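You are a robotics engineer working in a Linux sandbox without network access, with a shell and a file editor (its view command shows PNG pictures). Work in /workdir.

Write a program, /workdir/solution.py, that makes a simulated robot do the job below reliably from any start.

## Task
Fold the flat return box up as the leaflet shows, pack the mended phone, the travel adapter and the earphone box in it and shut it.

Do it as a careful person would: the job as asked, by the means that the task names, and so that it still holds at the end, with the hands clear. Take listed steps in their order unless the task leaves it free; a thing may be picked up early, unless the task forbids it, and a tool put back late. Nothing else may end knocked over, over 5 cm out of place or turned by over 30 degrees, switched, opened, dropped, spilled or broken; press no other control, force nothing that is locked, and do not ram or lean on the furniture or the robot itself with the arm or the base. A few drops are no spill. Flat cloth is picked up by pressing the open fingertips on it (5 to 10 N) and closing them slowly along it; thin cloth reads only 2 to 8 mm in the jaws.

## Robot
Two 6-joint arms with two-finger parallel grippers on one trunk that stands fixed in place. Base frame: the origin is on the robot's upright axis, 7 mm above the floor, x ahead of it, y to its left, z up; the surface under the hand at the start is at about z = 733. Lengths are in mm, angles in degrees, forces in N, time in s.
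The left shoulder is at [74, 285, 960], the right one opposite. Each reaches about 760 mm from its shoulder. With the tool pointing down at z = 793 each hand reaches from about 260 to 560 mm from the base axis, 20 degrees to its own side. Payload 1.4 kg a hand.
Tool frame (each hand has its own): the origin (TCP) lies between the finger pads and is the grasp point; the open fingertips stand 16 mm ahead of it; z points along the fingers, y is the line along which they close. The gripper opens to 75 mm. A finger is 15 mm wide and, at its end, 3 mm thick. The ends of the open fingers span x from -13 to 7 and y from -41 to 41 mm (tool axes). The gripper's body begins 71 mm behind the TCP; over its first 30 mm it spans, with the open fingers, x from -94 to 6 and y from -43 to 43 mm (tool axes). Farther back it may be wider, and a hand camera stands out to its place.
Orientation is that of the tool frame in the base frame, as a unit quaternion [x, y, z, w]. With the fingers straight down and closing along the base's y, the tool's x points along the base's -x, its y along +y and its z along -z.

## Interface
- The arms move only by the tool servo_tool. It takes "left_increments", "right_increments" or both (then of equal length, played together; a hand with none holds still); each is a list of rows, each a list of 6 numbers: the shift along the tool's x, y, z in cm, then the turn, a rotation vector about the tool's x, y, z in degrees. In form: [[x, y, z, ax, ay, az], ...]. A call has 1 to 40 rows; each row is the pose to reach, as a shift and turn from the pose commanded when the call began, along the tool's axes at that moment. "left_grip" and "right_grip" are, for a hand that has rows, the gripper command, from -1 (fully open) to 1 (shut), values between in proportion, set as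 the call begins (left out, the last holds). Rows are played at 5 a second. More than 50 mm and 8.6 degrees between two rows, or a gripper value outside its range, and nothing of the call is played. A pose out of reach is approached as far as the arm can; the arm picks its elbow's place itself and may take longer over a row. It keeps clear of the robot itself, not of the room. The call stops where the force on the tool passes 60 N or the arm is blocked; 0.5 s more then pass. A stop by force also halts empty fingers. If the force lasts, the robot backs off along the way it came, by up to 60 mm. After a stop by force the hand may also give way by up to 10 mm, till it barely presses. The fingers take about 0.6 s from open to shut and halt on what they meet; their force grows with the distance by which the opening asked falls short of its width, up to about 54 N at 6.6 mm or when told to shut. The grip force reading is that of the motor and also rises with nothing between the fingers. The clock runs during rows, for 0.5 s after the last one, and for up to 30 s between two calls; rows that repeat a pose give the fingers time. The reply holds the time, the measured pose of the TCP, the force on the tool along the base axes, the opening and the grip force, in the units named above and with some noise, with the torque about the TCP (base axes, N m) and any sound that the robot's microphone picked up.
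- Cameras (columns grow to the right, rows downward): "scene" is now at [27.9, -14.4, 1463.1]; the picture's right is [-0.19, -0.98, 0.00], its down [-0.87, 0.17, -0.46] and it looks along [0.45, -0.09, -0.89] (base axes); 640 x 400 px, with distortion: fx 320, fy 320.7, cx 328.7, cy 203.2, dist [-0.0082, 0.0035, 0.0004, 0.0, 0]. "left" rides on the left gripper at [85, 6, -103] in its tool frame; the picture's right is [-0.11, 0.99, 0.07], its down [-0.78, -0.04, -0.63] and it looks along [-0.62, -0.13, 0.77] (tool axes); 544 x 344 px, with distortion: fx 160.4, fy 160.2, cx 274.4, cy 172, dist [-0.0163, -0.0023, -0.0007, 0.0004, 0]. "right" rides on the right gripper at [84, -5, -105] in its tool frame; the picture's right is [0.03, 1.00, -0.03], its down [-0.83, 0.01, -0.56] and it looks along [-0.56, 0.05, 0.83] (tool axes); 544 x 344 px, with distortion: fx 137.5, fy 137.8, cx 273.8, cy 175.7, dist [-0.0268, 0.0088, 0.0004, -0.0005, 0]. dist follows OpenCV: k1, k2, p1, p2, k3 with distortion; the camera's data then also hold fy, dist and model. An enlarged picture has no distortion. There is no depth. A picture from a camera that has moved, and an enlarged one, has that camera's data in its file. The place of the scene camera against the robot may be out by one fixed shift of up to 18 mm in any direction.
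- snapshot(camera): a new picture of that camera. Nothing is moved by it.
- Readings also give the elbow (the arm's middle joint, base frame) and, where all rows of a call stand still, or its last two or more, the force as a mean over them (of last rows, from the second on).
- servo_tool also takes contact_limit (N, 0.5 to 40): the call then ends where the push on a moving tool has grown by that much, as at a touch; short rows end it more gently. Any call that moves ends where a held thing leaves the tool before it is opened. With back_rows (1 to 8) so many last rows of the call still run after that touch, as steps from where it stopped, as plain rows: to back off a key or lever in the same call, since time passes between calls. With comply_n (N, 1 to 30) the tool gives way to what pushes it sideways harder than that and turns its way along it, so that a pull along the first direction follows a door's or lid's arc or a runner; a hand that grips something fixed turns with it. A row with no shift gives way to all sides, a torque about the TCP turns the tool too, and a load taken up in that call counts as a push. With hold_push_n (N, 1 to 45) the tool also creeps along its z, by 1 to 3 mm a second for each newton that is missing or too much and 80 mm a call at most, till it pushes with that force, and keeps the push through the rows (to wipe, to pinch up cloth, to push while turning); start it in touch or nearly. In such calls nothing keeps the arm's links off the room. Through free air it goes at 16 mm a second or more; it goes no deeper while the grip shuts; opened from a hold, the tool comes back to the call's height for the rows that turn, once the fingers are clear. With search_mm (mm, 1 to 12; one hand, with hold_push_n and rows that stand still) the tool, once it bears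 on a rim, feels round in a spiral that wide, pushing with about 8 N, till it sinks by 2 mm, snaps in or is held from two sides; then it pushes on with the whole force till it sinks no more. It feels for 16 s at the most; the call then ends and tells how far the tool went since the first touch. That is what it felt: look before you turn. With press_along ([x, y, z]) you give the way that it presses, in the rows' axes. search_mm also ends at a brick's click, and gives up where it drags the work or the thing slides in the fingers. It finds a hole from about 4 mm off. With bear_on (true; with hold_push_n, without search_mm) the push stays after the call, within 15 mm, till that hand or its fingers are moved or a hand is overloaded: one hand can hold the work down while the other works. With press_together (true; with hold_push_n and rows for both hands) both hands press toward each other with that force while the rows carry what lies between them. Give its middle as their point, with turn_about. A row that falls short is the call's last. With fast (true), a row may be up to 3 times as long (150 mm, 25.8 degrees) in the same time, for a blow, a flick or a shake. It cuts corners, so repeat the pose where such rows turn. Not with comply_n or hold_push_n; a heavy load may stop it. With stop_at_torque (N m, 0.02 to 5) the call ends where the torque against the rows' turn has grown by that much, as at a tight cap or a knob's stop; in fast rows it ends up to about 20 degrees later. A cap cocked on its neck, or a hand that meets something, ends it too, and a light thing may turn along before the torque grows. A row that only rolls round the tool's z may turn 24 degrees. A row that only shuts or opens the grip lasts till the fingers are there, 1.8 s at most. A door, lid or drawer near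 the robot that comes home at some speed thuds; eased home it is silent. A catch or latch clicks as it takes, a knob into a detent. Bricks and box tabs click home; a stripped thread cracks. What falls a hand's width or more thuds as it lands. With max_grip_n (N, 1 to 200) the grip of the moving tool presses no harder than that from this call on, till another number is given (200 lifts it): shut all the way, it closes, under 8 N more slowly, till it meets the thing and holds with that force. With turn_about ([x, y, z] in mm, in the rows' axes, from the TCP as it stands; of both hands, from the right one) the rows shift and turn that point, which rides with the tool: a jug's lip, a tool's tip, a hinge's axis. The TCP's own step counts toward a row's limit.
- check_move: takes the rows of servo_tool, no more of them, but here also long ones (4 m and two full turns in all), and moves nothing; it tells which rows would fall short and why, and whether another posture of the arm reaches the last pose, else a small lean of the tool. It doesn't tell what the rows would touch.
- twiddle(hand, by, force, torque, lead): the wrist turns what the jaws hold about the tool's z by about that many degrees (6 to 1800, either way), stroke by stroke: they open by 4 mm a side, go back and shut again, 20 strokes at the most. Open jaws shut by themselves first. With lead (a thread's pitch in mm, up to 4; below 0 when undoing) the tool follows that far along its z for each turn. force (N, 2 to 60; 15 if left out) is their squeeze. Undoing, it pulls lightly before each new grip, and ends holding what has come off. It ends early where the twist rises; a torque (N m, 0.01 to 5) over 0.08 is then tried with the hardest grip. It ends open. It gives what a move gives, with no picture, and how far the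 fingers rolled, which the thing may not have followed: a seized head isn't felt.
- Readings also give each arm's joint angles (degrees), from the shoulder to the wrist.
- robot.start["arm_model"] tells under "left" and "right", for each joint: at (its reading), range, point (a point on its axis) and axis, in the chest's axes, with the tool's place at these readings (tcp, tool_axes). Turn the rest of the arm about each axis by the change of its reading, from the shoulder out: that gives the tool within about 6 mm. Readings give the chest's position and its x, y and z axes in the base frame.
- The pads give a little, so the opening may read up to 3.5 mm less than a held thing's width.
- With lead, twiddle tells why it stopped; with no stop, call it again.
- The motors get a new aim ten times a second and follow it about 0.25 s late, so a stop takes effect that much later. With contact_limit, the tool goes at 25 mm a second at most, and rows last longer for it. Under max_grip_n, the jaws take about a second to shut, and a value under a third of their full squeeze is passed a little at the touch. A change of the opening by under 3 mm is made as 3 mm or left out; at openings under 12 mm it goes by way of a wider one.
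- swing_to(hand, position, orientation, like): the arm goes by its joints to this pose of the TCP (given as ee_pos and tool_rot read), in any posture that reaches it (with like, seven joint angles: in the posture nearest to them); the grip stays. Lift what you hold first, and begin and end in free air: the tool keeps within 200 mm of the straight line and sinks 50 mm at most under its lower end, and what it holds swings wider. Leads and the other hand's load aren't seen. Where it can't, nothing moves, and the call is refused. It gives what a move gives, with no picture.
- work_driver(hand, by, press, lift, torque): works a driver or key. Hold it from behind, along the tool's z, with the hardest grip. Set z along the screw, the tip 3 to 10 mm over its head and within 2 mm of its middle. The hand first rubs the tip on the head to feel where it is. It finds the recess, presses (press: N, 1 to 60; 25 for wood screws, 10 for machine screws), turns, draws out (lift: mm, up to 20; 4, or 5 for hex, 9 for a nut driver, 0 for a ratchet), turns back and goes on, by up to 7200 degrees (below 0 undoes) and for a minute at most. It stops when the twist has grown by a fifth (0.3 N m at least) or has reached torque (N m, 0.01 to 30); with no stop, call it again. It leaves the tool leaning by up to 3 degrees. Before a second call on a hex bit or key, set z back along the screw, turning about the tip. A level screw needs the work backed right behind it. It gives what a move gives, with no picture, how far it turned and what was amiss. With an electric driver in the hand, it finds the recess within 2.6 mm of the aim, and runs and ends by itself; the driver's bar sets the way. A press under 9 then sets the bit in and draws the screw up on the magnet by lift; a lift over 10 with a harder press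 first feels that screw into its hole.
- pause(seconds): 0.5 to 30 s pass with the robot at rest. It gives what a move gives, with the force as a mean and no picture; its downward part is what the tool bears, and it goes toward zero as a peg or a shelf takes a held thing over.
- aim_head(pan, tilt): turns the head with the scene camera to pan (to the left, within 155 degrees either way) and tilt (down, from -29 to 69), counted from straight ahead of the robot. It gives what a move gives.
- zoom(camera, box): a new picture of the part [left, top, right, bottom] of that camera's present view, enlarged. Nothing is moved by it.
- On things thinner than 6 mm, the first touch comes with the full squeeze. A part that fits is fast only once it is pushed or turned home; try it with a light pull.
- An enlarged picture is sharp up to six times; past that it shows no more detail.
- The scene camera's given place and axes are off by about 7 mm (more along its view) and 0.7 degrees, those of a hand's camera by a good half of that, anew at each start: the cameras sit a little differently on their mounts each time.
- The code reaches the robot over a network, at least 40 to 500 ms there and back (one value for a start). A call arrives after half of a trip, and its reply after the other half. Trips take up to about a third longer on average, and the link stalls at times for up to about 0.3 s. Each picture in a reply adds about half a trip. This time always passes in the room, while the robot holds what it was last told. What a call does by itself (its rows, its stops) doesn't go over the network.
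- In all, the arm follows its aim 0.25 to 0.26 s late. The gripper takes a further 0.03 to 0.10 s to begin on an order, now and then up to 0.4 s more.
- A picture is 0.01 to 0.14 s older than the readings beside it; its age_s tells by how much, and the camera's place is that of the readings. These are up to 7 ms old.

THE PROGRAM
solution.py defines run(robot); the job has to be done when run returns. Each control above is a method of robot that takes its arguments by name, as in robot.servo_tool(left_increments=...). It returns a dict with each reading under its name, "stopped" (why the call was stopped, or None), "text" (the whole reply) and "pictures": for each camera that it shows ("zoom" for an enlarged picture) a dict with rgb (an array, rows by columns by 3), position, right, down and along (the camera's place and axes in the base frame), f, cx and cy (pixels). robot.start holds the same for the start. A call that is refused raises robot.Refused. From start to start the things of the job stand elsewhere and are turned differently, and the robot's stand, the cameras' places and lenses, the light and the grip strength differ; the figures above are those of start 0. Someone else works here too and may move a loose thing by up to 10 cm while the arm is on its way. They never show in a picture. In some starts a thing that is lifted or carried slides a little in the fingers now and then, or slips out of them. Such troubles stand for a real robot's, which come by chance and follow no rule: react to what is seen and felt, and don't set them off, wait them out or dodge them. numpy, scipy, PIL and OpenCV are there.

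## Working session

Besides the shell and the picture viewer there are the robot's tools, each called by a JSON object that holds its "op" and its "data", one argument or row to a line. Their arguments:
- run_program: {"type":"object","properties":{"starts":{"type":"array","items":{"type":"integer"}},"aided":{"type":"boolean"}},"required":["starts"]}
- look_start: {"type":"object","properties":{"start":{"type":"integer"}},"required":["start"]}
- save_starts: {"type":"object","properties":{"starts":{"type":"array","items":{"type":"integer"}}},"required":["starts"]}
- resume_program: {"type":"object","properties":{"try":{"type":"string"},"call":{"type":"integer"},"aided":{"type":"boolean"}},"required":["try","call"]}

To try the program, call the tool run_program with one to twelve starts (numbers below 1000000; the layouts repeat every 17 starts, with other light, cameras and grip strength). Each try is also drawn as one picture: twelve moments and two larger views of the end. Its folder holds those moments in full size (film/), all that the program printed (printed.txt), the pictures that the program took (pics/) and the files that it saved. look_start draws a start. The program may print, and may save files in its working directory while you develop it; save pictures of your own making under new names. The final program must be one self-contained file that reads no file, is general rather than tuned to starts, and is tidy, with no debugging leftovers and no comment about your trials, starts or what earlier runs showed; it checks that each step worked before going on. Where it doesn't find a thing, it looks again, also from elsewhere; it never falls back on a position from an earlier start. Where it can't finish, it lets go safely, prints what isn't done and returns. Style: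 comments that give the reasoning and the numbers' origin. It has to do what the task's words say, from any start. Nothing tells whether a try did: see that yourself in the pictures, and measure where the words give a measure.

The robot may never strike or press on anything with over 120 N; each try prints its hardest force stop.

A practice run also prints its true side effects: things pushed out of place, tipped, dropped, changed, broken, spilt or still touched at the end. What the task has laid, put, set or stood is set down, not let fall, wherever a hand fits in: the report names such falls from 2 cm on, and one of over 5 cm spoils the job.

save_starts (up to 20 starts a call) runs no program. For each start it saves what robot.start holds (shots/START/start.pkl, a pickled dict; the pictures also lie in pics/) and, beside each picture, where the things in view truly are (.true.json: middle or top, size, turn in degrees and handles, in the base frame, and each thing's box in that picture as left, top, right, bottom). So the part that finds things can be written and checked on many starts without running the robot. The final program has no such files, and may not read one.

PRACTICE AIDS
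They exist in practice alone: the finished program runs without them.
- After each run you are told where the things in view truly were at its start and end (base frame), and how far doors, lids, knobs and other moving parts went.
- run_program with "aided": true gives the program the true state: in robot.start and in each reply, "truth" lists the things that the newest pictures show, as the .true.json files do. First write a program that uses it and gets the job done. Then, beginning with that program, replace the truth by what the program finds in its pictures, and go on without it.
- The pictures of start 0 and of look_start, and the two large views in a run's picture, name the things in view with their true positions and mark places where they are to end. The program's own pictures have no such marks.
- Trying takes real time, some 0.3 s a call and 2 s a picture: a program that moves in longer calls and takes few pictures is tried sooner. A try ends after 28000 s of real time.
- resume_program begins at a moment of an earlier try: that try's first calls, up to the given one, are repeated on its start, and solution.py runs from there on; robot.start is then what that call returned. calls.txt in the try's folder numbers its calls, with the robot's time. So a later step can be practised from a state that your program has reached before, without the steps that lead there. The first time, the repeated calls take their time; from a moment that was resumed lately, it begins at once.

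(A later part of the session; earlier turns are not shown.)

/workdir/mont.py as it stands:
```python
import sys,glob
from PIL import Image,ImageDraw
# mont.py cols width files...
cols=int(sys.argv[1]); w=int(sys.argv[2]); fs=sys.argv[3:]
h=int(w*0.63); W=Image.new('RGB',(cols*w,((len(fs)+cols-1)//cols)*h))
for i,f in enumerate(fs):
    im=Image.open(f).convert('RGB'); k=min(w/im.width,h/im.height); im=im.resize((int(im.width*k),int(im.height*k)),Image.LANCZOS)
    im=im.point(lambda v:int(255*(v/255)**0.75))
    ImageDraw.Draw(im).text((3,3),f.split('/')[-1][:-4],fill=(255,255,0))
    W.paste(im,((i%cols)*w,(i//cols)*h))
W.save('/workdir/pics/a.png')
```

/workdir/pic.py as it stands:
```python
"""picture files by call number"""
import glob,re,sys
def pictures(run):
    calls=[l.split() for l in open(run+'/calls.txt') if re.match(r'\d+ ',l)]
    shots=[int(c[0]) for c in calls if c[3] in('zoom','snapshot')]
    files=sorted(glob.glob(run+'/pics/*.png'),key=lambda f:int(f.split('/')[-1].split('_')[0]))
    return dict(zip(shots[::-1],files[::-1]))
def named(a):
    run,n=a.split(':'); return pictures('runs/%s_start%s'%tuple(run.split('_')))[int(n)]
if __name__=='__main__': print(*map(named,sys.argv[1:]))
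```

```bash
cd /workdir && cat src/worker.py
```

```text
# ---------------------------------------------------------------- looking, and moves that all steps use
HOLD = 36.0          # N on the card: with a friction of 0.45 on the table it withstands the prying finger
NO_PUSH = np.zeros(3)
FLAT = np.array([1.0, 1.0, 0.0])
# Poses for pictures of the blank, spread like those of the folding: fingertip (mm from the box), heading, leans.
SURVEY_POSES = [((-20, 20, 90), 180, 0, 0), ((-30, 110, 70), 180, 0, 35), ((-70, 60, 70), 120, -25, 10), ((20, 30, 70), 240, 10, 10),
                ((-40, -50, 70), 160, -10, 20), ((60, 100, 80), 210, 5, -5), ((-80, 20, 60), 170, -18, 0), ((110, 30, 70), 100, -10, 30)]


def attitude(heading, lean_x=0.0, lean_y=0.0, sign=1):
    """Tool axes with the camera side toward heading and the hand leaning toward +x, +y; sign -1 mirrors in y."""
    return rotv(np.radians([-sign * lean_y, lean_x, 0])) @ rot(EZ, sign * (heading - 180)) @ DOWN


def tip_at(axes, point, tip=TIP):
    """The tool pose that puts its point tip at a point."""
    return pose(axes, np.asarray(point, float) - axes @ np.asarray(tip, float))


class Worker:
    """Knows where the box is and how far each crease is folded."""

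    def __init__(self, robot):
        self.robot, self.rig = robot, Rig(robot)
        self.box = flat_pose(430, -50, 740, 0)       # the middle of the search
        self.angles = dict.fromkeys(FOLDS + ["rock"], 0.0)
        self.scene_error = np.eye(4)
        self.palettes = {}
        self.working = {}                            # the folds that the present step may change, with their ranges
        self.attempt = 0                             # how often the present step has failed
        self.held = None                             # the arm that pins the card, and where
        self.overview = self.table = None

    def scene(self):
        """A whole picture of the scene camera; enlarged ones are cut from its view."""
        self.overview = View(self.robot.snapshot(camera="scene")["pictures"]["scene"])
        self.overview.pose = self.overview.given @ self.scene_error
        if not self.table:
            self.palettes["scene"] = palette(self.overview, self.box[2, 3])
        return Sight(self.overview, *self.palettes["scene"])

    def zoom(self, points, margin):
        """An enlarged scene picture of these points and so many mm around them."""
        pixels = self.overview.project(np.reshape(points, (-1, 1, 3)) + margin * np.r_[np.eye(3), -np.eye(3)]).reshape(-1, 2)
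        size = self.overview.size
        corners = np.r_[np.clip(pixels.min(0), 0, size - 40), np.clip(pixels.max(0), 40, size)]
        view = View(self.robot.zoom(camera="scene", box=[int(c) for c in corners])["pictures"]["zoom"])
        view.pose = view.given @ self.scene_error
        return Sight(view, *self.palettes["scene"], self.table.lookalikes(view) if self.table else 0)

    def hand_sight(self, arm):
        return Sight(self.rig.hand_view(arm), *self.palettes[arm.name], from_hand=True)

    def corners(self, angles):
        return np.vstack([apply(self.box @ t, CORNERS[name]) for name, t in panel_poses(angles).items()])

    def rise(self, name):
        """How high a panel reaches over the table."""
        return apply(panel_poses(self.angles)[name], CORNERS[name])[:, 2].max()

    def look(self, arm=None, folds=None):
        """Find the box anew, and the folds given as name: (least, expected, most).

        From above a fold hardly shows, so the camera of a free hand beside it helps. If the model doesn't fit, the box
        may have been moved, or else another fold has changed.
        """
        folds = folds or {}
        guess = {**self.angles, **{name: f[1] for name, f in folds.items()}}
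        asked = {name: f[::2] for name, f in folds.items()}
        # Once the inner wall is latched, the tray's folds can't change.
        others = [{name: (-50 if "ear" in name else 0, 125) for name in group}
                  for group in LID_GROUPS + TRAY_GROUPS * int(self.angles["inner"] != 90) if any(self.angles[name] for name in group)]
        lid_is_flat = not (self.angles["back"] or "back" in folds)          # but it may have come to rest on something
        others += [{"back": (0, 15)}] * lid_is_flat
        close = [self.hand_sight(arm)] if arm else []
        for shift, turn, free in [(20, 8, asked), (140, 50, asked)] + [(140, 50, {**other, **asked}) for other in others]:
            scene = self.zoom(self.corners(guess), shift + 10)
            _, box, angles = fit_box([scene] + close, self.box, guess, free, shift, turn)
            if shift > 20:          # a wide search ends only near the best place
                _, box, angles = fit_box([scene] + close, box, guess, free, 20, 8)
            self.saw(scene, close, box, angles, {n: (f[0], guess[n], f[1]) for n, f in free.items()}, guess)  # DEV
            if scene.misfit(box, angles) < 0.12:          # blur and shadows account for a few percent
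                self.box, self.angles = box, {**angles, "back": 0.0} if lid_is_flat else angles
                return self.angles
        raise Failed("the box does not look as it should")

    def check(self, arm=None, expected=None):
        """Look what has become of the folds that are being worked on."""
        guess = {**self.angles, **(expected or {})}
        return self.look(arm, {name: (least, guess[name], most) for name, (least, most) in self.working.items()})

    def find_blank(self):
        """Find the flat blank. Its known size and level lie also correct the scene camera and give the table's height."""
        self.park(*self.rig.arms)
        for pan, tilt in ((-4, 61), (20, 58), (-28, 58)):
            self.rig.take(self.robot.aim_head(pan=pan, tilt=tilt))
            sight = self.scene()
            fits = [fit_box([sight], flat_pose(430, 8 * pan, self.box[2, 3], yaw), {}, {}, 220, 55) for yaw in (0, 90, 180, 270)]
            self.box = max(fits, key=lambda fit: fit[0])[1]
            if sight.misfit(self.box, {}) > 0.25:
                continue
            view = self.zoom(self.corners({}), 25).view
            found = locate_camera(view, inv(self.box) @ view.pose)
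            if found:
                seen = view.given @ inv(found[0])
                self.box = flat_pose(*seen[:3, 3], yaw_of(seen))
                self.scene_error = inv(view.given) @ self.box @ found[0]
                sight.view.pose = sight.view.given @ self.scene_error
                self.table = Table(sight, self.box)
                self.zero()  # DEV
                return
        raise Failed("the flat box is not to be seen")

    def survey(self):
        """With the hands out of the way, note where the other things stand now: someone may have moved one."""
        self.release()
        self.park(*self.rig.arms)
        self.table.note_things(self.scene(), self.box, self.angles)

    def calibrate(self, poses):
        """Learn each arm's reading errors from its camera's pictures of the flat blank."""
        before = self.box
        for arm in self.rig.arms:
            arm.sightings, misses = [], []
            for point, *turn in poses:
                target = tip_at(attitude(*turn, arm.sign), self.box[:3, 3] + np.multiply(point, (1, arm.sign, 1)))
                if not self.can_reach(arm, target):
                    continue
                self.rig.move({arm: target}, speed=160, dwell=2, free=True)
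                view = self.rig.hand_view(arm)
                camera = inv(self.box) @ view.pose
                found = locate_camera(view, aim_at_blank(view, camera) if len(arm.sightings) < 3 else camera)
                if found:
                    self.palettes.setdefault(arm.name, palette(view, self.box[2, 3]))
                    arm.sightings.append((view.q, self.box @ found[0], found[1]))
                    misses = arm.calibrate()
            self.robot.note(arm.name, np.array(misses), arm.errors[:9])  # DEV
            self.park(arm)
            if np.sum(np.less(misses, 3)) < len(poses) / 2:          # in standard deviations
                raise Failed(f"the {arm.name} hand's pictures of the flat box don't agree")
        self.look()
        if gap(before, self.box)[0] > 4:
            raise Failed("the flat box moved while it was measured")

    @property
    def facing(self):
        """1 if the lid points away from the robot, -1 if the box lies the other way round."""
        return 1 if self.box[0, 0] >= 0 else -1

    @property
    def frame(self):
        """The box frame, turned half round if need be: the two sides are alike either way."""
        return self.box @ np.diag([self.facing, self.facing, 1, 1])

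    def side_of(self, arm):
        return "left side" if arm.sign == self.facing else "right side"

    def at(self, axes, point, tip=TIP):
        """Like tip_at, with axes and point in the box frame."""
        return self.frame @ tip_at(axes, point, tip)

    def along(self, vector):
        return self.frame[:3, :3] @ np.asarray(vector, float)

    def tip(self, arm):
        return apply(inv(self.frame) @ arm.now, TIP)

    @staticmethod
    def can_reach(arm, target):
        """Within the joints' ranges, and with camera and wrist off the shoulder plate (x under 145, z about 885)."""
        parts = apply(target, [(90, 0, -122), (-44, 0, -165)])
        clear = np.hypot(np.maximum(parts[:, 0] - 145, 0), parts[:, 2] - 885) > (50, 85)
        return clear.all() and arm.margin(arm.reach(target, arm.q_goal)) > 5

    def is_at(self, place, within_x, within_y, within_yaw):
        off = inv(place) @ self.box
        return abs(off[0, 3]) < within_x and abs(off[1, 3]) < within_y and abs(yaw_of(off)) < within_yaw

    @staticmethod
    def on_side(arm, angle, radius, outside=3.0, x=0.0, crease=HALF_Y):
        """A point of a side or wing on the arm's side of the box, folded up by an angle."""
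        return (x, arm.sign * crease, CARD / 2) + rot(EX, arm.sign * angle) @ (0, arm.sign * radius, -outside)

    def raised(self, tool, height):
        return shifted(tool, EZ * max(0.0, self.box[2, 3] + height - apply(tool, TIP)[2]))

    def travel(self, targets, height=90.0, grip=None):
        """Up, across with the fingertips at least so high over the table, and down to the targets."""
        paths = {arm: [self.raised(arm.goal, height), self.raised(target, height), target] for arm, target in targets.items()}
        for arm, path in paths.items():
            if gap(*path[:2])[1] > 130:          # the short way round might lead past the wrist's stop
                path.insert(1, pose(attitude(160, -5, 10, arm.sign), (path[0][:3, 3] + path[1][:3, 3]) / 2))
        self.rig.move(paths, speed=160, push=dict.fromkeys(targets, NO_PUSH),
                      grip=dict.fromkeys(targets, grip) if np.isscalar(grip) else grip, dwell=1)

    def park(self, *arms):
        """Out of the scene camera's view of the table, by a way that keeps each hand off its own upper arm."""
        parked = {arm: pose(attitude(195, sign=arm.sign), (250, arm.sign * 375, 930)) for arm in arms}
        paths = {}
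        for arm, target in parked.items():
            if gap(arm.goal, target)[0] > 30:
                up = self.raised(arm.goal, 120)
                paths[arm] = [up, shifted(blend(up, target, 0.4), max(0.0, 340 - up[0, 3]) * EX), target]
        self.rig.move(paths, speed=180, push=dict.fromkeys(arms, NO_PUSH))
        # Only out here can the jaws shut without catching anything.
        self.rig.move({arm: arm.goal for arm in arms if arm.width > 3}, grip=dict.fromkeys(arms, 0), dwell=3)
        self.say("park")  # DEV

    def let_up(self, arm, by=(0, 0, 30)):
        """Take the push off where the hand is, then move away."""
        if self.held and self.held[0] is arm:
            self.held = None
        here = arm.stay()
        self.rig.move({arm: [here, shifted(here, self.along(by))]}, push={arm: NO_PUSH}, speed=70, roughly=True)
        if arm.adrift:
            self.rig.anchor(arm)

    def release(self):
        """The pinning hand draws back the way it leans, which is away from the other hand."""
        if self.held:
            arm = self.held[0]
            self.let_up(arm, (0, 18 * arm.sign, 50))

    def back_off(self):
        """After trouble: both hands let go and draw back upward, the higher one first."""
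        rig, arms = self.rig, sorted(self.rig.arms, key=lambda arm: -self.tip(arm)[2])
        # Hands at the lid or behind the tray leave sideways: rising, they would drag the box along by its lid.
        at_lid = [arm for arm in arms if self.angles["back"] > 25 and abs(self.tip(arm)[1]) < 100]
        on_lid = [arm for arm in at_lid if self.tip(arm)[2] > 58]
        with suppress(Failed):
            rig.move({arm: arm.stay() for arm in arms}, push=dict.fromkeys(arms, NO_PUSH),
                     grip={arm: OPEN if arm in on_lid else arm.width + 20 for arm in arms}, dwell=4, max_grip_n=200)
        for aside, arm in product((0, 30, 60), arms):          # aside, if the trunk or the other hand is in the way
            x, y, z = self.tip(arm)
            lack = (190 if arm in on_lid else 125) - z
            with suppress(Failed):
                if arm in at_lid and (arm in on_lid or x > HALF_X) and arm.sign * y < 130:
                    self.let_up(arm, (15, 160 * arm.sign - y, 25))
                if lack > 15 or arm.adrift:
                    self.let_up(arm, (aside * (arm.now[0, 3] < 330), aside * arm.sign, np.clip(lack, 0, 35 if aside == 30 else 200)))

    def hold(self, arm, x, y, brace, *turn):
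        """Pin the card down with shut fingertips, the hand leaning out of the other's way."""
        if self.held != (arm, x, y):
            self.release()
            other, place = self.rig.other(arm), self.at(attitude(*turn, arm.sign), (x, arm.sign * y, 0))
            self.travel({arm: shifted(place, 30 * EZ),
                         other: self.at(attitude(180, 0, 15, other.sign), (max(x - 60, -20), other.sign * 170, 90))}, grip=0)
            self.rig.move({arm: place}, speed=45)
            # Under load the fingertips tend to creep toward the hand's camera.
            self.rig.move({arm: arm.now}, push={arm: self.along((0, -brace * arm.sign, -HOLD)) - 2 * place[:3, 0]}, dwell=1)
            self.held = (arm, x, y)
            self.say("hold", arm)  # DEV
            self.look()
            if np.linalg.norm(self.tip(arm) - (x, arm.sign * y, 0)) > 22:
                raise Failed("the finger does not pin the card where it should")

    def bring(self, x, *needs):
        """Carry the box by a raised side to the place for the next step, unless it is there."""
        def place():          # a box that lies the wrong way round takes two turns: the wrist rolls 130 degrees
            return self.table.station(x, *needs) if self.facing > 0 else self.table.station(x - 45, *needs, -50)
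        to = self.box
        for _ in range(4):
            if self.is_at(shifted(place(), 3 * EX), 11, 15 if self.attempt else 25, 6):
                return
            self.survey()
            to = shifted(place(), np.clip((to - self.box)[:3, 3], -15, 15))          # allow for what the last move missed by
            arm = self.rig.left if -90 < yaw_of(self.box) < -15 or self.angles["right side"] < 50 else self.rig.right
            angle = min(self.angles[self.side_of(arm)], 92)
            turning = gap(self.box, to)[1] > 20
            lean, forward = (-12, -40) if self.angles["back"] + self.angles["lid"] > 60 else (0, 45 * turning)          # off a steep lid
            grasp = self.at(attitude(180, lean, 90 - angle, arm.sign), self.on_side(arm, angle, 29, 0, forward * self.facing))
            self.travel({arm: shifted(grasp, 35 * EZ)}, grip=40)
            self.rig.move({arm: grasp}, speed=60, dwell=1)
            self.rig.move({arm: grasp}, grip={arm: 0}, dwell=5, max_grip_n=20)
            self.say("pinch", arm)  # DEV
            # It turns about the middle of the whole sheet, and then high enough to pass over the items. The hand rolls
            # outward by as much as the floor sags in the side's crease, and tips the drooping lid end up.
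            middle, held = pose(p=(58, 0, 0)), inv(self.box) @ arm.now
            side = np.sign(held[1, 3])
            level = turn_about(EY, (45, 0, 0), -5 * turning) @ turn_about(EX, (0, side * HALF_Y, 0), -27 * side * turning)
            lifted = shifted(level @ held, (80 if turning else 6) * EZ)
            path = [blend(self.box @ middle, to @ middle, s) @ inv(middle) @ lifted for s in np.linspace(0, 1, 7)]
            if FINE:  # DEV
                for p in path: self.rig.move({arm: p}, speed=70); self.say("z " + I([self.robot.truth[n]["centre"][2] - self.box[2, 3] + self.W[2, 3] for n in ("box", "lid flap", "inner wall", "left lid wing", "right lid wing")]), arm)  # DEV
                path = path[-1:]  # DEV
            try:
                self.rig.move({arm: path + [to @ held]}, speed=70, dwell=1)
                self.rig.insist([arm], {arm: NO_PUSH}, FLAT)
            finally:          # the box is wherever the hand has got to
                carried = arm.now @ inv(held)
                self.box = flat_pose(*carried[:2, 3], to[2, 3], yaw_of(carried))
            self.say("brought", arm)  # DEV
            self.rig.move({arm: arm.stay()}, push={arm: NO_PUSH})
            self.rig.move({arm: arm.goal}, grip={arm: 30}, dwell=3, max_grip_n=200)
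            self.park(arm)
            self.look(None, {name: (0, self.angles[name], 95) for name in FOLDS if "side" in name})
```

```bash
cd /workdir && sed -n '205,242p' runs/157_start170/calls.txt | tr '\n' ';' | cut -c1-1500; echo; ls runs/157_start170/film; python3 - <<'E'
import pic
p=pic.pictures('runs/157_start170'); print([(k,v.split('/')[-1]) for k,v in sorted(p.items()) if k>215])
E
grep -n "    def " src/job.py
```

```text
205 494.9 s servo_tool;206 498.5 s servo_tool;207 499.3 s servo_tool;208 500.9 s servo_tool;209 504.7 s servo_tool;210 506.3 s servo_tool;211 506.4 s zoom;212 507.8 s snapshot;213 508.0 s zoom;214 511.1 s snapshot;215 515.2 s servo_tool;216 516.8 s servo_tool;217 520.6 s servo_tool;218 524.2 s servo_tool;219 525.0 s servo_tool;220 526.5 s servo_tool;221 529.6 s servo_tool;222 531.1 s servo_tool;223 531.2 s zoom;224 537.9 s servo_tool;225 539.3 s servo_tool;226 541.9 s servo_tool;227 541.9 s zoom;228 548.6 s servo_tool;229 550.0 s servo_tool;230 555.9 s servo_tool;231 566.4 s pause;232 568.6 s servo_tool;233 570.8 s servo_tool;234 573.6 s servo_tool;235 573.6 s snapshot;236 573.8 s zoom;237 579.3 s servo_tool;238 584.5 s servo_tool;239 587.1 s servo_tool;240 589.1 s servo_tool;241 590.7 s servo_tool;242 592.5 s servo_tool;

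00_0s.png
01_35s.png
02_77s.png
03_109s.png
04_159s.png
05_226s.png
06_322s.png
07_457s.png
08_569s.png
09_669s.png
10_698s.png
11_721s.png
[(223, '261_zoom.png'), (227, '266_zoom.png'), (235, '275_left.png'), (236, '276_zoom.png'), (248, '289_left.png'), (249, '290_zoom.png'), (253, '294_zoom.png'), (258, '300_left.png'), (259, '301_zoom.png'), (276, '319_zoom.png'), (277, '320_scene.png'), (286, '329_zoom.png'), (287, '330_scene.png'), (296, '339_zoom.png'), (297, '340_scene.png'), (306, '349_zoom.png'), (307, '350_scene.png'), (315, '358_zoom.png'), (316, '359_scene.png')]
23:    def steps(self):
45:    def troubles(self):
49:    def persist(self, step, *details):
70:    def withdraw(self):
81:    def square_up(self):
91:    def square_place(self):
95:    def lay_square(self):
102:    def shove(self, to, down):
109:        def beside(arm, x, y=155, z=0):
112:        def merit(x):
133:    def make_room(self, x0, x1, half_width):
152:    def set_aside(self, item, place, outward):
173:    def side_up(self, arm):
196:    def pry_side(self, arm):
207:        def from_pin():          # if the card gives way, the holder goes with it
240:    def fold_up(self, arm, steps, seconds, x=0.0, crease=HALF_Y, width=WALL, pitch=0):
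244:        def place(angle, radius=0.65):
258:    def ear_in(self, arm, end):
273:    def fold_ear(self, arm, end):
297:    def right_side(self, arm):
306:    def front_up(self):
338:    def look_at_front(self, arm, folds):
343:    def rock_on_front(self):
367:    def on_front(self, arm, x, z, width, lean):
371:    def roll_front(self, arm):
395:    def click_home(self, arm, presser):
429:    def room_for_wings(self):
434:    def back_up(self):
444:    def fold_back(self, arm):
448:        def place(angle, away=0.0):
466:    def wing_in(self, arm):
482:    def raise_wing(self, arm):
487:        def hook(angle, away=0.0):
491:        def jaws(hover, angle, away=0.0):
512:    def stand_tray(self):
523:    def right_tray(self, arm):
527:        def place(angle, off=0.0):
533:    def flap_in(self):
543:    def look_at_lid(self, flap):
549:    def fold_flap(self, arm):
553:        def flap(slope, fold):
556:        def hook(slope, away=0.0):
581:    def pack(self, item, slot):
609:    def find(self, item):
627:    def within_reach(self, arm, target):
632:    def has_room(self, target):
639:    def choose_grasp(self, item, place):
655:    def draw_nearer(self, item, place):
675:    def pick(self, item, place, arm, grasp):
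694:    def carry(self, arm, item, target):
696:        def go(stage):
718:    def put_down(self, arm):
729:    def packed(self, item):
739:    def shut(self):
761:    def plant(self, arm, x, y, heading, lean):
771:    def astride(self, arm, back, lid, reach, lean, width=OPEN):
778:    def lower_lid(self, arm, stop):
793:    def swing_lid(self, arm):
818:    def bend_flap(self, arm):
846:    def tuck(self, arm):
865:    def press_home(self, arm):
```

```bash
cd /workdir && sed -n '1,80p;236,257p;429,533p' src/job.py; cat src/table.py; python3 mont.py 3 430 $(python3 pic.py 157_170:236 157_170:249 157_170:253 157_170:258 157_170:259 157_170:277)
```

```text
# ---------------------------------------------------------------- the job
# Where the hands come down to the table, in the box frame: from x, to x, and how far to each side.
AT_SIDES, AT_EARS, AT_WINGS = (-30, 35, 168), (-135, 135, 170), (170, 230, 200)
# How far ahead the box stands (mm), which of its points must be over the table, and the room for the hands. They work between
# the shoulder plate (x = 230) and the end of their reach (630), so the box comes nearer for the work on its lid.
FOR_SIDES, FOR_FRONT, FOR_SHUTTING = (430, -55, AT_SIDES), (430, -205, AT_SIDES), (420, -100, AT_SIDES)
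FOR_WINGS, FOR_FLAP = (325, -5, AT_WINGS), (325, -45, AT_WINGS)
# Where the other hand pins the card meanwhile, clear of the working hand and the raised panels: x, y, the N with which it
# braces against a push from the far side, heading and leans.
PIN_FOR_SIDES, PIN_FOR_ROLL = (-22, 32, 7, 180, -7, 20), (25, 39, 1, 125, 4, 22)
PIN_FOR_WINGS, PIN_FOR_FLAP = (180, 30, 6.5, 125, -10, 28), (-10, 20, 3, 95, 0, 30)
GRASP_HEIGHT = 8.0   # mm: the fingertips stay above the cables that lie beside the phone
RAISED = 15.0        # mm: a fingertip gets under an edge that stands so high


class Job(Worker):
    """The steps. Each returns whether a look confirmed it, and may be called again."""

    latched = False          # whether the front wall has been pressed home and its tabs have clicked

    def steps(self):
        """In the leaflet's order. The items' places in the tray leave room for the fingers, the wings and the flap."""
        left, right = self.rig.arms
        ears = [(f"folding the {arm.name} {end} ear in", self.ear_in, arm, end) for arm in (right, left) for end in ("front", "back")]
        return [("laying the flat box square", self.square_up),
                ("making room beside it", self.make_room, *AT_EARS),
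                ("folding the left side up", self.side_up, left),
                ("folding the right side up", self.side_up, right),
                *ears,
                ("rolling the front wall over", self.front_up),
                ("making room beside the lid", self.room_for_wings),
                ("folding the back wall up", self.back_up),
                ("folding the left wing in", self.wing_in, left),
                ("folding the right wing in", self.wing_in, right),
                ("standing the box on its floor", self.stand_tray),
                ("folding the flap in", self.flap_in),
                ("packing the phone", self.pack, PHONE, (38, 8)),
                ("packing the travel adapter", self.pack, ADAPTER, (-19, 36)),
                ("packing the earphone box", self.pack, EARPHONES, (-19, -42)),
                ("shutting the lid", self.shut)]

    @property
    def troubles(self):
        """What ends an attempt; the last two come of a picture that leaves a fit without data."""
        return Failed, self.robot.Refused, ValueError, cv2.error

    def persist(self, step, *details):
        """Try a step until a look confirms it. Returns what went wrong last, or None."""
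        self.working = {}
        for self.attempt in range(6):
            try:
                if step(*details):
                    return None
                trouble = "it did not hold"
            except self.troubles as error:
                trouble = str(error)
                self.trouble()  # DEV
                with suppress(*self.troubles):
                    self.back_off()
                    self.park(*self.rig.arms)
                    if self.table:
                        self.check()
                        self.survey()
            self.robot.note("AGAIN", step.__name__, trouble)  # DEV
            if self.attempt + 1 >= TRIES: break  # DEV
        return trouble

    def withdraw(self):
        """End with both hands clear of everything."""
        for _ in range(3):
            with suppress(*self.troubles):
                self.release()
                self.park(*self.rig.arms)
                return
            with suppress(*self.troubles):
                self.back_off()

    # ------------------------------------------------------------ leaflet 1: the flat blank
        rig.move({arm: shifted(arm.goal, 8 * EZ) if slipped else arm.stay(), holder: holder.goal}, push={arm: NO_PUSH, holder: pin})
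        self.let_up(arm, -14 * inward + 20 * EZ)
        self.say("let go", arm)  # DEV

    def fold_up(self, arm, steps, seconds, x=0.0, crease=HALF_Y, width=WALL, pitch=0):
        """With the fingertips behind a side or wing, press it far over for a while, since it springs half way back."""
        s = arm.sign

        def place(angle, radius=0.65):
            axes = attitude(180, pitch, np.clip(65 - 0.3 * angle, 20, 35), s)
            return self.at(axes, self.on_side(arm, angle, radius * width, 3, x, crease))
        forces = [self.along(rot(EX, s * a) @ (0, -s * inward, turning)) for a, _, inward, turning in steps]
        self.rig.move({arm: [place(a, r) for a, r, _, _ in steps]}, push={arm: forces}, speed=45)
        self.say("up", arm)  # DEV
        self.rig.take(self.robot.pause(seconds=seconds))
        self.say("folded", arm)  # DEV
        if self.tip(arm)[2] < 5:
            raise Failed("the finger has slipped off the card")
        self.rig.move({arm: [place(120), place(85), place(50, 0.8), place(35, 1.35)]}, push={arm: NO_PUSH}, speed=70)
        self.say("free", arm)  # DEV

    # ------------------------------------------------------------ leaflet 3: the ears
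    def room_for_wings(self):
        """Once the tray is tipped back it can't be carried, so its place has to do for the wings too."""
        self.bring(*FOR_WINGS)
        return self.make_room(*AT_WINGS)

    def back_up(self):
        """The tray is left tipped on its back crease, so that the lid still lies flat for the work on the wings."""
        arm, holder = self.rig.arms
        self.working = {"rock": (0, 70)}
        if self.angles["rock"] < 10:
            self.bring(*FOR_WINGS)
        self.hold(holder, *PIN_FOR_WINGS)
        self.fold_back(arm)
        return self.check(arm, {"rock": 44})["rock"] > 33

    def fold_back(self, arm):
        """Fold the back wall's crease with the lid pinned flat: the stiff tray is the lever."""
        s, rock = arm.sign, self.angles["rock"]

        def place(angle, away=0.0):
            floor = panel_poses({"rock": angle})["floor"]
            return self.at(attitude(90, -8, 35, s), apply(floor, (-75 - away, s * 45, 36)))
        self.travel({arm: place(rock, 14)}, height=self.rise("top") + 23, grip=0)
        self.rig.move({arm: place(rock, -1)}, push={arm: self.along(rot(EY, rock) @ (6, 0, 0))}, speed=35, dwell=1)
        self.say("at front", arm)  # DEV
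        angles = np.linspace(rock + 8, 88, 9)
        self.rig.move({arm: [place(a) for a in angles]}, push={arm: [self.along(rot(EY, a) @ (8, 0, 0)) for a in angles]}, speed=55)
        if DRY: self.angles.update(rock=88); self.rig.move({arm: arm.goal})  # DEV
        self.say("rock", arm)  # DEV
        self.rig.take(self.rig.robot.pause(seconds=10))
        self.rig.move({arm: [place(70), place(55)]}, push={arm: [self.along(rot(EY, a) @ (5, 0, -1)) for a in (70, 55)]}, speed=60)
        if DRY: self.angles.update(rock=44)  # DEV
        self.let_up(arm, (-20, 0, 30))
        self.travel({arm: self.at(attitude(120, 0, 20, s), (40, s * 190, 140))})
        self.say("rocked", arm)  # DEV

    # ------------------------------------------------------------ leaflet 7: the lid's wings and flap
    def wing_in(self, arm):
        """A wing is started with the jaws and then pressed over like a side."""
        name, rock = arm.name + " wing", self.angles["rock"]
        self.working = {name: (0, 105), "rock": (rock - 8, rock + 4)}
        if self.angles[name] < 30:
            self.raise_wing(arm)
            if self.check(arm, {name: 45})[name] < 30:
                return False
        self.hold(self.rig.other(arm), *PIN_FOR_WINGS)
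        self.travel({arm: self.at(attitude(180, -12, 35, arm.sign), (198, arm.sign * 138, 18))}, grip=0)
        # Angle, part of the width, N toward the crease, N round it.
        steps = [(22, 1.0, 0, 0), (45, 0.8, 0.5, 2), (70, 0.75, 0, 4.5), (95, 0.7, 0, 5), (125, 0.72, 1, 6), (152, 0.72, 1.5, 6)]
        # A wing that stays short of 90 degrees may land on the side's rim: it passes it by only 1.3 mm.
        self.fold_up(arm, steps, 4, 198, 87.2, 41, -12)
        return self.check(arm, {name: 93})[name] > 88 - self.attempt

    def raise_wing(self, arm):
        """One hand tips the tray back, so that the lid hovers. The other takes the wing in its jaws and bends it up."""
        rig, s, helper, rock = self.rig, arm.sign, self.rig.other(arm), self.angles["rock"]
        name = arm.name + " wing"

        def hook(angle, away=0.0):
            rim = apply(panel_poses({"rock": angle})["floor"], (-63, -s * 30, 51))
            return self.at(attitude(95, 0, 28, -s), rim + (9 + away, 0, -18))

        def jaws(hover, angle, away=0.0):
            grasp = tip_at(rot(EX, -s * 90) @ attitude(180, -12), (200, s * 104, CARD / 2))
            return shifted(self.box @ panel_poses({"back": hover, name: angle})[name] @ grasp, self.along((0, s * away, 0)))
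        self.release()
        # Slippery jaws would squeeze the card out if it lay more than 38 degrees askew in them.
        self.travel({helper: hook(rock, 20), arm: jaws(4.5, 34, 32)}, height=110, grip={helper: 0, arm: 36})
        rig.move({helper: [hook(rock), hook(max(rock - 12, 29))]}, speed=30, dwell=1)          # it would topple at 26 degrees
        self.say("tipped", helper)  # DEV
        rig.settle(arm, 2.5)
        rig.move({arm: jaws(4.5, 34)}, speed=30, dwell=1)
        self.say("under", arm)  # DEV
        rig.move({helper: hook(rock, 20)}, speed=60)
        rig.move({arm: arm.goal}, grip={arm: 0}, dwell=5)
        self.say("pinch", arm)  # DEV
        self.park(helper)
        rig.move({arm: [jaws(0, angle) for angle in (50, 70, 90, 105)]}, push={arm: -2 * EZ}, dwell=4)
        self.say("bent", arm)  # DEV
        rig.move({arm: jaws(0, 60)}, push={arm: NO_PUSH})
        rig.move({arm: arm.goal}, grip={arm: 24}, dwell=3)
        self.let_up(arm, (0, s * 30, 45))

    def stand_tray(self):
        """Standing on its floor, the tray outweighs the open lid."""
        arm, other = self.rig.arms
        self.release()
        self.park(other)
        self.right_tray(arm)
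        self.angles.update(back=self.angles["back"] + self.angles["rock"], rock=0.0)
        self.let_up(arm, (0, 0, 70))
        angles = self.look_at_lid((-1, 0, 1))
        return angles["rock"] < 8 and angles["back"] > 25

    def right_tray(self, arm):
        """Press the tipped tray down on the table, which swings the lid up."""
        s, rock = arm.sign, self.angles["rock"]

        def place(angle, off=0.0):
            return self.at(attitude(100, 5 + angle / 4, 28, s), apply(panel_poses({"rock": angle})["floor"], (22, s * 5, CARD + off)))
        self.travel({arm: place(rock, 85)}, height=100, grip=0)
        self.rig.move({arm: [place(a) for a in np.linspace(rock, 0, 5)] + [place(0, -3)]}, speed=50)
        self.say("righted", arm)  # DEV

    def flap_in(self):


# ---------------------------------------------------------------- the table
class Table:
    """Where the table bears the box and where other things stand, from a picture with the arms out of the way."""

    def __init__(self, sight, box):
        self.z = z = box[2, 3]
        bare = cv2.morphologyEx(np.uint8(sight.from_above(cv2.erode(sight.table, disc(1)), z) > 0.5), cv2.MORPH_OPEN, disc(2))
        # The floor may have the table's colour, but the table's dark rim parts them. The blank may cut
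        # the top in two, so all parts that reach its middle count, and the hull closes the gaps.
        parts = cv2.connectedComponents(bare, connectivity=4)[1]
        top = np.isin(parts, parts[(bare > 0) & (np.abs(PLAN[..., 0] - 500) < 120) & (np.abs(PLAN[..., 1]) < 430)])
        self.top = cv2.fillConvexPoly(np.zeros_like(bare), cv2.convexHull(cv2.findNonZero(np.uint8(top))), 1)
        self.brown = cv2.dilate(np.uint8((sight.from_above(sight.card, z) > 0.3) & self.beside(sight, box, {})), disc(2))
        self.note_things(sight, box, {})

    def beside(self, sight, box, angles):
        return sight.from_above(cv2.dilate(sight.box_mask(box, angles), disc(3)), self.z) < 0.5

    def note_things(self, sight, box, angles):
        self.taken = (cv2.erode(self.top, disc(3)) > 0) & (sight.from_above(sight.table, self.z) < 0.3) & self.beside(sight, box, angles)
        # Card that shows beside the model is the box's own.
        self.taken &= (sight.from_above(sight.card, self.z) < 0.3) | (self.brown > 0)

    def lookalikes(self, view):
        """Where, in an enlarged picture, other things have the card's colour, as the leaflet's drawings have."""
        rows, columns = np.array([0, 0, 200, 200]), np.array([0, 300, 0, 300])
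        warp = cv2.getPerspectiveTransform(np.float32([columns, rows]).T, np.float32(view.project(PLAN[rows, columns] + self.z * EZ)))
        return cv2.warpPerspective(self.brown, warp, view.rgb.shape[1::-1])

    def clash(self, yaw, hands):
        """For each place of the box: how much the blank and the room for the hands, with 35 mm round them, cover other things."""
        depth = np.max([depth_in(yaw, *part) for part in ((-128, 125, 141), (-177, 268, 88), (135, 245, 128), hands)], 0)
        return summed(self.taken, np.clip(1 + depth / 35, 0, 2) ** 3)

    def station(self, x, borne, hands, yaw=0):
        """The clear place nearest to x ahead, with the point so far beyond the box's middle (borne) over the table."""
        off_top = summed(1 - self.top, depth_in(0, borne - 3, borne + 3, 70) > 0)
        ahead = PLAN[..., 0] - x          # too near is worse than too far: the hands would meet the shoulder plate
        cost = self.clash(yaw, hands) + 100 * off_top + (ahead / np.where(ahead > 0, 2, 0.5)) ** 2 + ((PLAN[..., 1] + 5) / 8) ** 2
        return flat_pose(*PLAN[np.unravel_index(cost.argmin(), cost.shape)][:2], self.z, yaw)

    def room(self, point):
        """How far a point is from other things and from the table's rim."""
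        return np.linalg.norm(PLAN[self.taken | (self.top == 0)][:, :2] - point[:2], axis=1).min()

    def between_ends(self, points):
        """Whether points keep 35 mm from the table's ends, where a wall may stand."""
        return all(self.top[np.linalg.norm(PLAN[..., :2] - (np.clip(x, 400, 650), y), axis=-1) < 35].all() for x, y, _ in points)
```

View /workdir/pics/a.png

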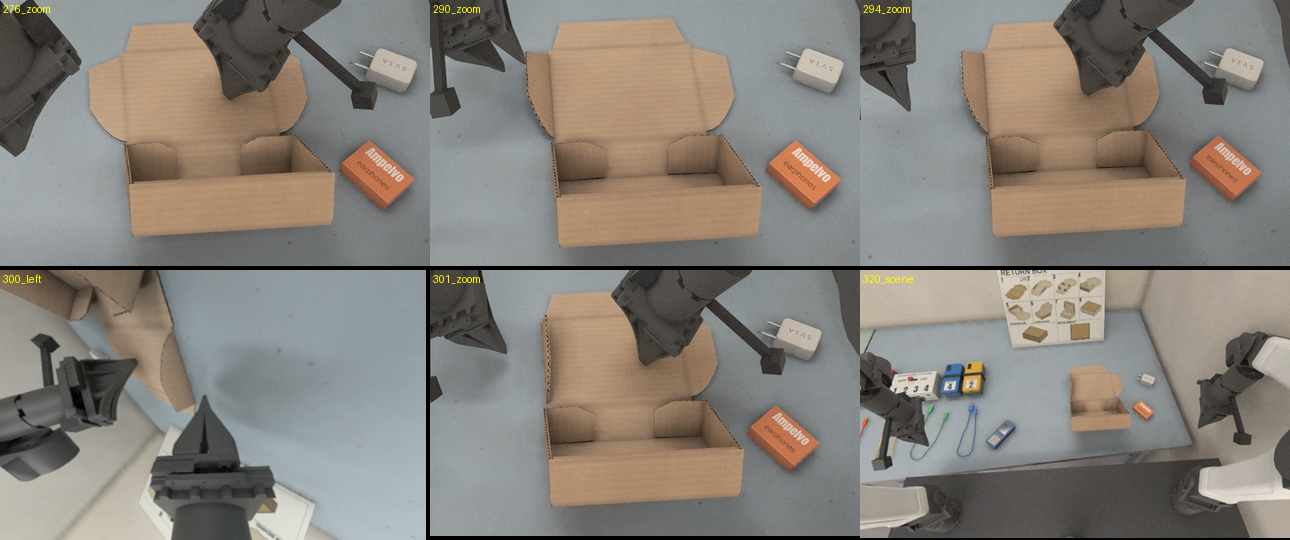

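```bash
cd /workdir && cat > solution.py <<'E'
def run(robot):
    print(robot.start["text"][:1100])
E
```

```text
(no output)
```

{"op": "resume_program", "data": {
  "try": "157_start170",
  "call": 261
}}

```text
start 170: the program ran to its end; ended at 646 s after 0 calls; force stops 0; side effects: none; picture: runs/158_start170/film.png
truly, at the start (base frame, mm): flat return box middle [382.0, 5.0, 735.0], turned -134.0 degrees; mended phone middle [324.0, 227.0, 742.0], turned 143.0 degrees; flat return box inside top [383.0, 3.0, 736.0], turned -134.0 degrees; travel adapter middle [528.0, -341.0, 745.0], turned 60.0 degrees; earphone box middle [386.0, -300.0, 743.0], turned -143.0 degrees; flat return box front wall middle [313.0, 72.0, 735.0], turned to -0.0 degrees (shut 90.0, open 0.0); flat return box wall top middle [293.0, 91.0, 735.0], turned to -0.0 degrees (shut 90.0, open 0.0); flat return box inner wall middle [273.0, 110.0, 735.0], turned to -0.0 degrees (shut 90.0, open 0.0); flat return box right back ear middle [371.0, -145.0, 735.0], turned to 0.0 degrees (shut 90.0, open 0.0); flat return box left front ear middle [393.0, 156.0, 735.0], turned to -0.0 degrees (shut 90.0, open 0.0); flat return box right front ear middle [232.0, -11.0, 735.0], turned to -0.0 degrees (shut 90.0, open 0.0); flat return box right lid wing middle [446.0, -203.0, 735.0], turned to 0.0 degrees (shut 90.0, open 0.0); flat return box left side middle [463.0, 88.0, 735.0], turned to 0.0 degrees (shut 90.0, open 0.0); flat return box right side middle [302.0, -79.0, 735.0], turned to 0.0 degrees (shut 90.0, open 0.0); flat return box back wall middle [451.0, -62.0, 735.0], turned to -0.0 degrees (shut 90.0, open 0.0); flat return box left back ear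 middle [532.0, 22.0, 735.0], turned to 0.0 degrees (shut 90.0, open 0.0)
truly, at the end (base frame, mm): flat return box middle [341.0, -118.0, 779.0], turned -90.0 degrees; mended phone middle [321.0, 228.0, 742.0], turned 141.0 degrees; flat return box inside top [343.0, -118.0, 779.0], turned -90.0 degrees; travel adapter middle [528.0, -341.0, 745.0], turned 60.0 degrees; earphone box middle [386.0, -300.0, 743.0], turned -143.0 degrees; flat return box left side middle [356.0, -26.0, 799.0], turned to 89.7 degrees (shut 90.0, open 0.0); flat return box left front ear middle [302.0, -55.0, 841.0], turned to 89.6 degrees (shut 90.0, open 0.0); flat return box right lid wing middle [516.0, -223.0, 735.0], turned to 0.2 degrees (shut 90.0, open 0.0); flat return box wall top middle [317.0, -118.0, 860.0], turned to 93.2 degrees (shut 90.0, open 0.0); flat return box inner wall middle [305.0, -118.0, 838.0], turned to 86.0 degrees (shut 90.0, open 0.0); flat return box front wall middle [300.0, -118.0, 843.0], turned to 89.4 degrees (shut 90.0, open 0.0); flat return box left back ear middle [411.0, -53.0, 755.0], turned to 85.9 degrees (shut 90.0, open 0.0); flat return box right front ear middle [302.0, -180.0, 841.0], turned to 89.6 degrees (shut 90.0, open 0.0); flat return box back wall middle [422.0, -118.0, 735.0], turned to 38.1 degrees (shut 90.0, open 0.0); flat return box right back ear middle [411.0, -182.0, 755.0], turned to 86.0 degrees (shut 90.0, open 0.0); flat return box lid middle [513.0, -117.0, 735.0], turned to -0.0 degrees (shut 90.0, open 0.0)
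truly, parts that move: flat return box front wall turns from 90 (shut) to 0 (open) degrees: -0 at the start, -0 to 90.6 on the way, 89.4 at the end; flat return box wall top turns from 90 (shut) to 0 (open) degrees: -0 at the start, -0 to 98.1 on the way, 93.2 at the end; flat return box inner wall turns from 90 (shut) to 0 (open) degrees: -0 at the start, -0 to 104.6 on the way, 86 at the end; flat return box right back ear turns from 90 (shut) to 0 (open) degrees: 0 at the start, -76.5 to 148.7 on the way, 86 at the end; flat return box left front ear turns from 90 (shut) to 0 (open) degrees: -0 at the start, -76.7 to 146.8 on the way, 89.6 at the end; flat return box right front ear turns from 90 (shut) to 0 (open) degrees: -0 at the start, -76.6 to 149 on the way, 89.6 at the end; flat return box right lid wing turns from 90 (shut) to 0 (open) degrees: 0 at the start, 0 to 0.2 on the way, 0.2 at the end; flat return box left side turns from 90 (shut) to 0 (open) degrees: 0 at the start, -0.1 to 160.4 on the way, 89.7 at the end
t: 645.6
left_ee_pos: [374.7, -60.5, 853.8]
left_tool_rot: [0.574, 0.777, -0.213, 0.147]
left_force: [1.2, 1.2, 0.8]
left_moment: [-0.01, 0.02, 0.03]
left_width: 0.0
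left_grip_force: 40.4
left_joint angles: [43.5, 39.7, 0.0, 81.5, 37.8, 68.1, -25.2]
left_elbow: [196.8, 170.1, 1163.1]
right_ee_pos: [521.2, -253.8, 801.4]
right_tool_rot: [0.012, 0.873, 0.472, 0.122]
right_force: [1.2, -1.2, -0.8]
right_moment: [-0.02, -0.05, 0.0]
right_width: 35.9
right_grip_force: 0.0
right_joint angles: [-11.6, 59.8, 0.0, 72.9, 41.6, 31.8, -6.8]
right_elbow: [303.0, -350.1, 1093.0]
left joints allow a turn about the tool's z of: [90.0, -140.0]
right joints allow a turn about the tool's z of: [130.0, -110.0]
the right forearm leant on something, up to 28 N
chest position: [-0.1, 0.3, 960.0]
chest axes: [[1.0, -0.0002, 0.0], [0.0002, 1.0, 0.0], [0.0, 0.0, 1.0]]
head pan, tilt: [-4.0, 61.1]
stops so far: 1
stopped in row 20 (right hand): the arm was blocked; the commanded pose is now the measured one
```

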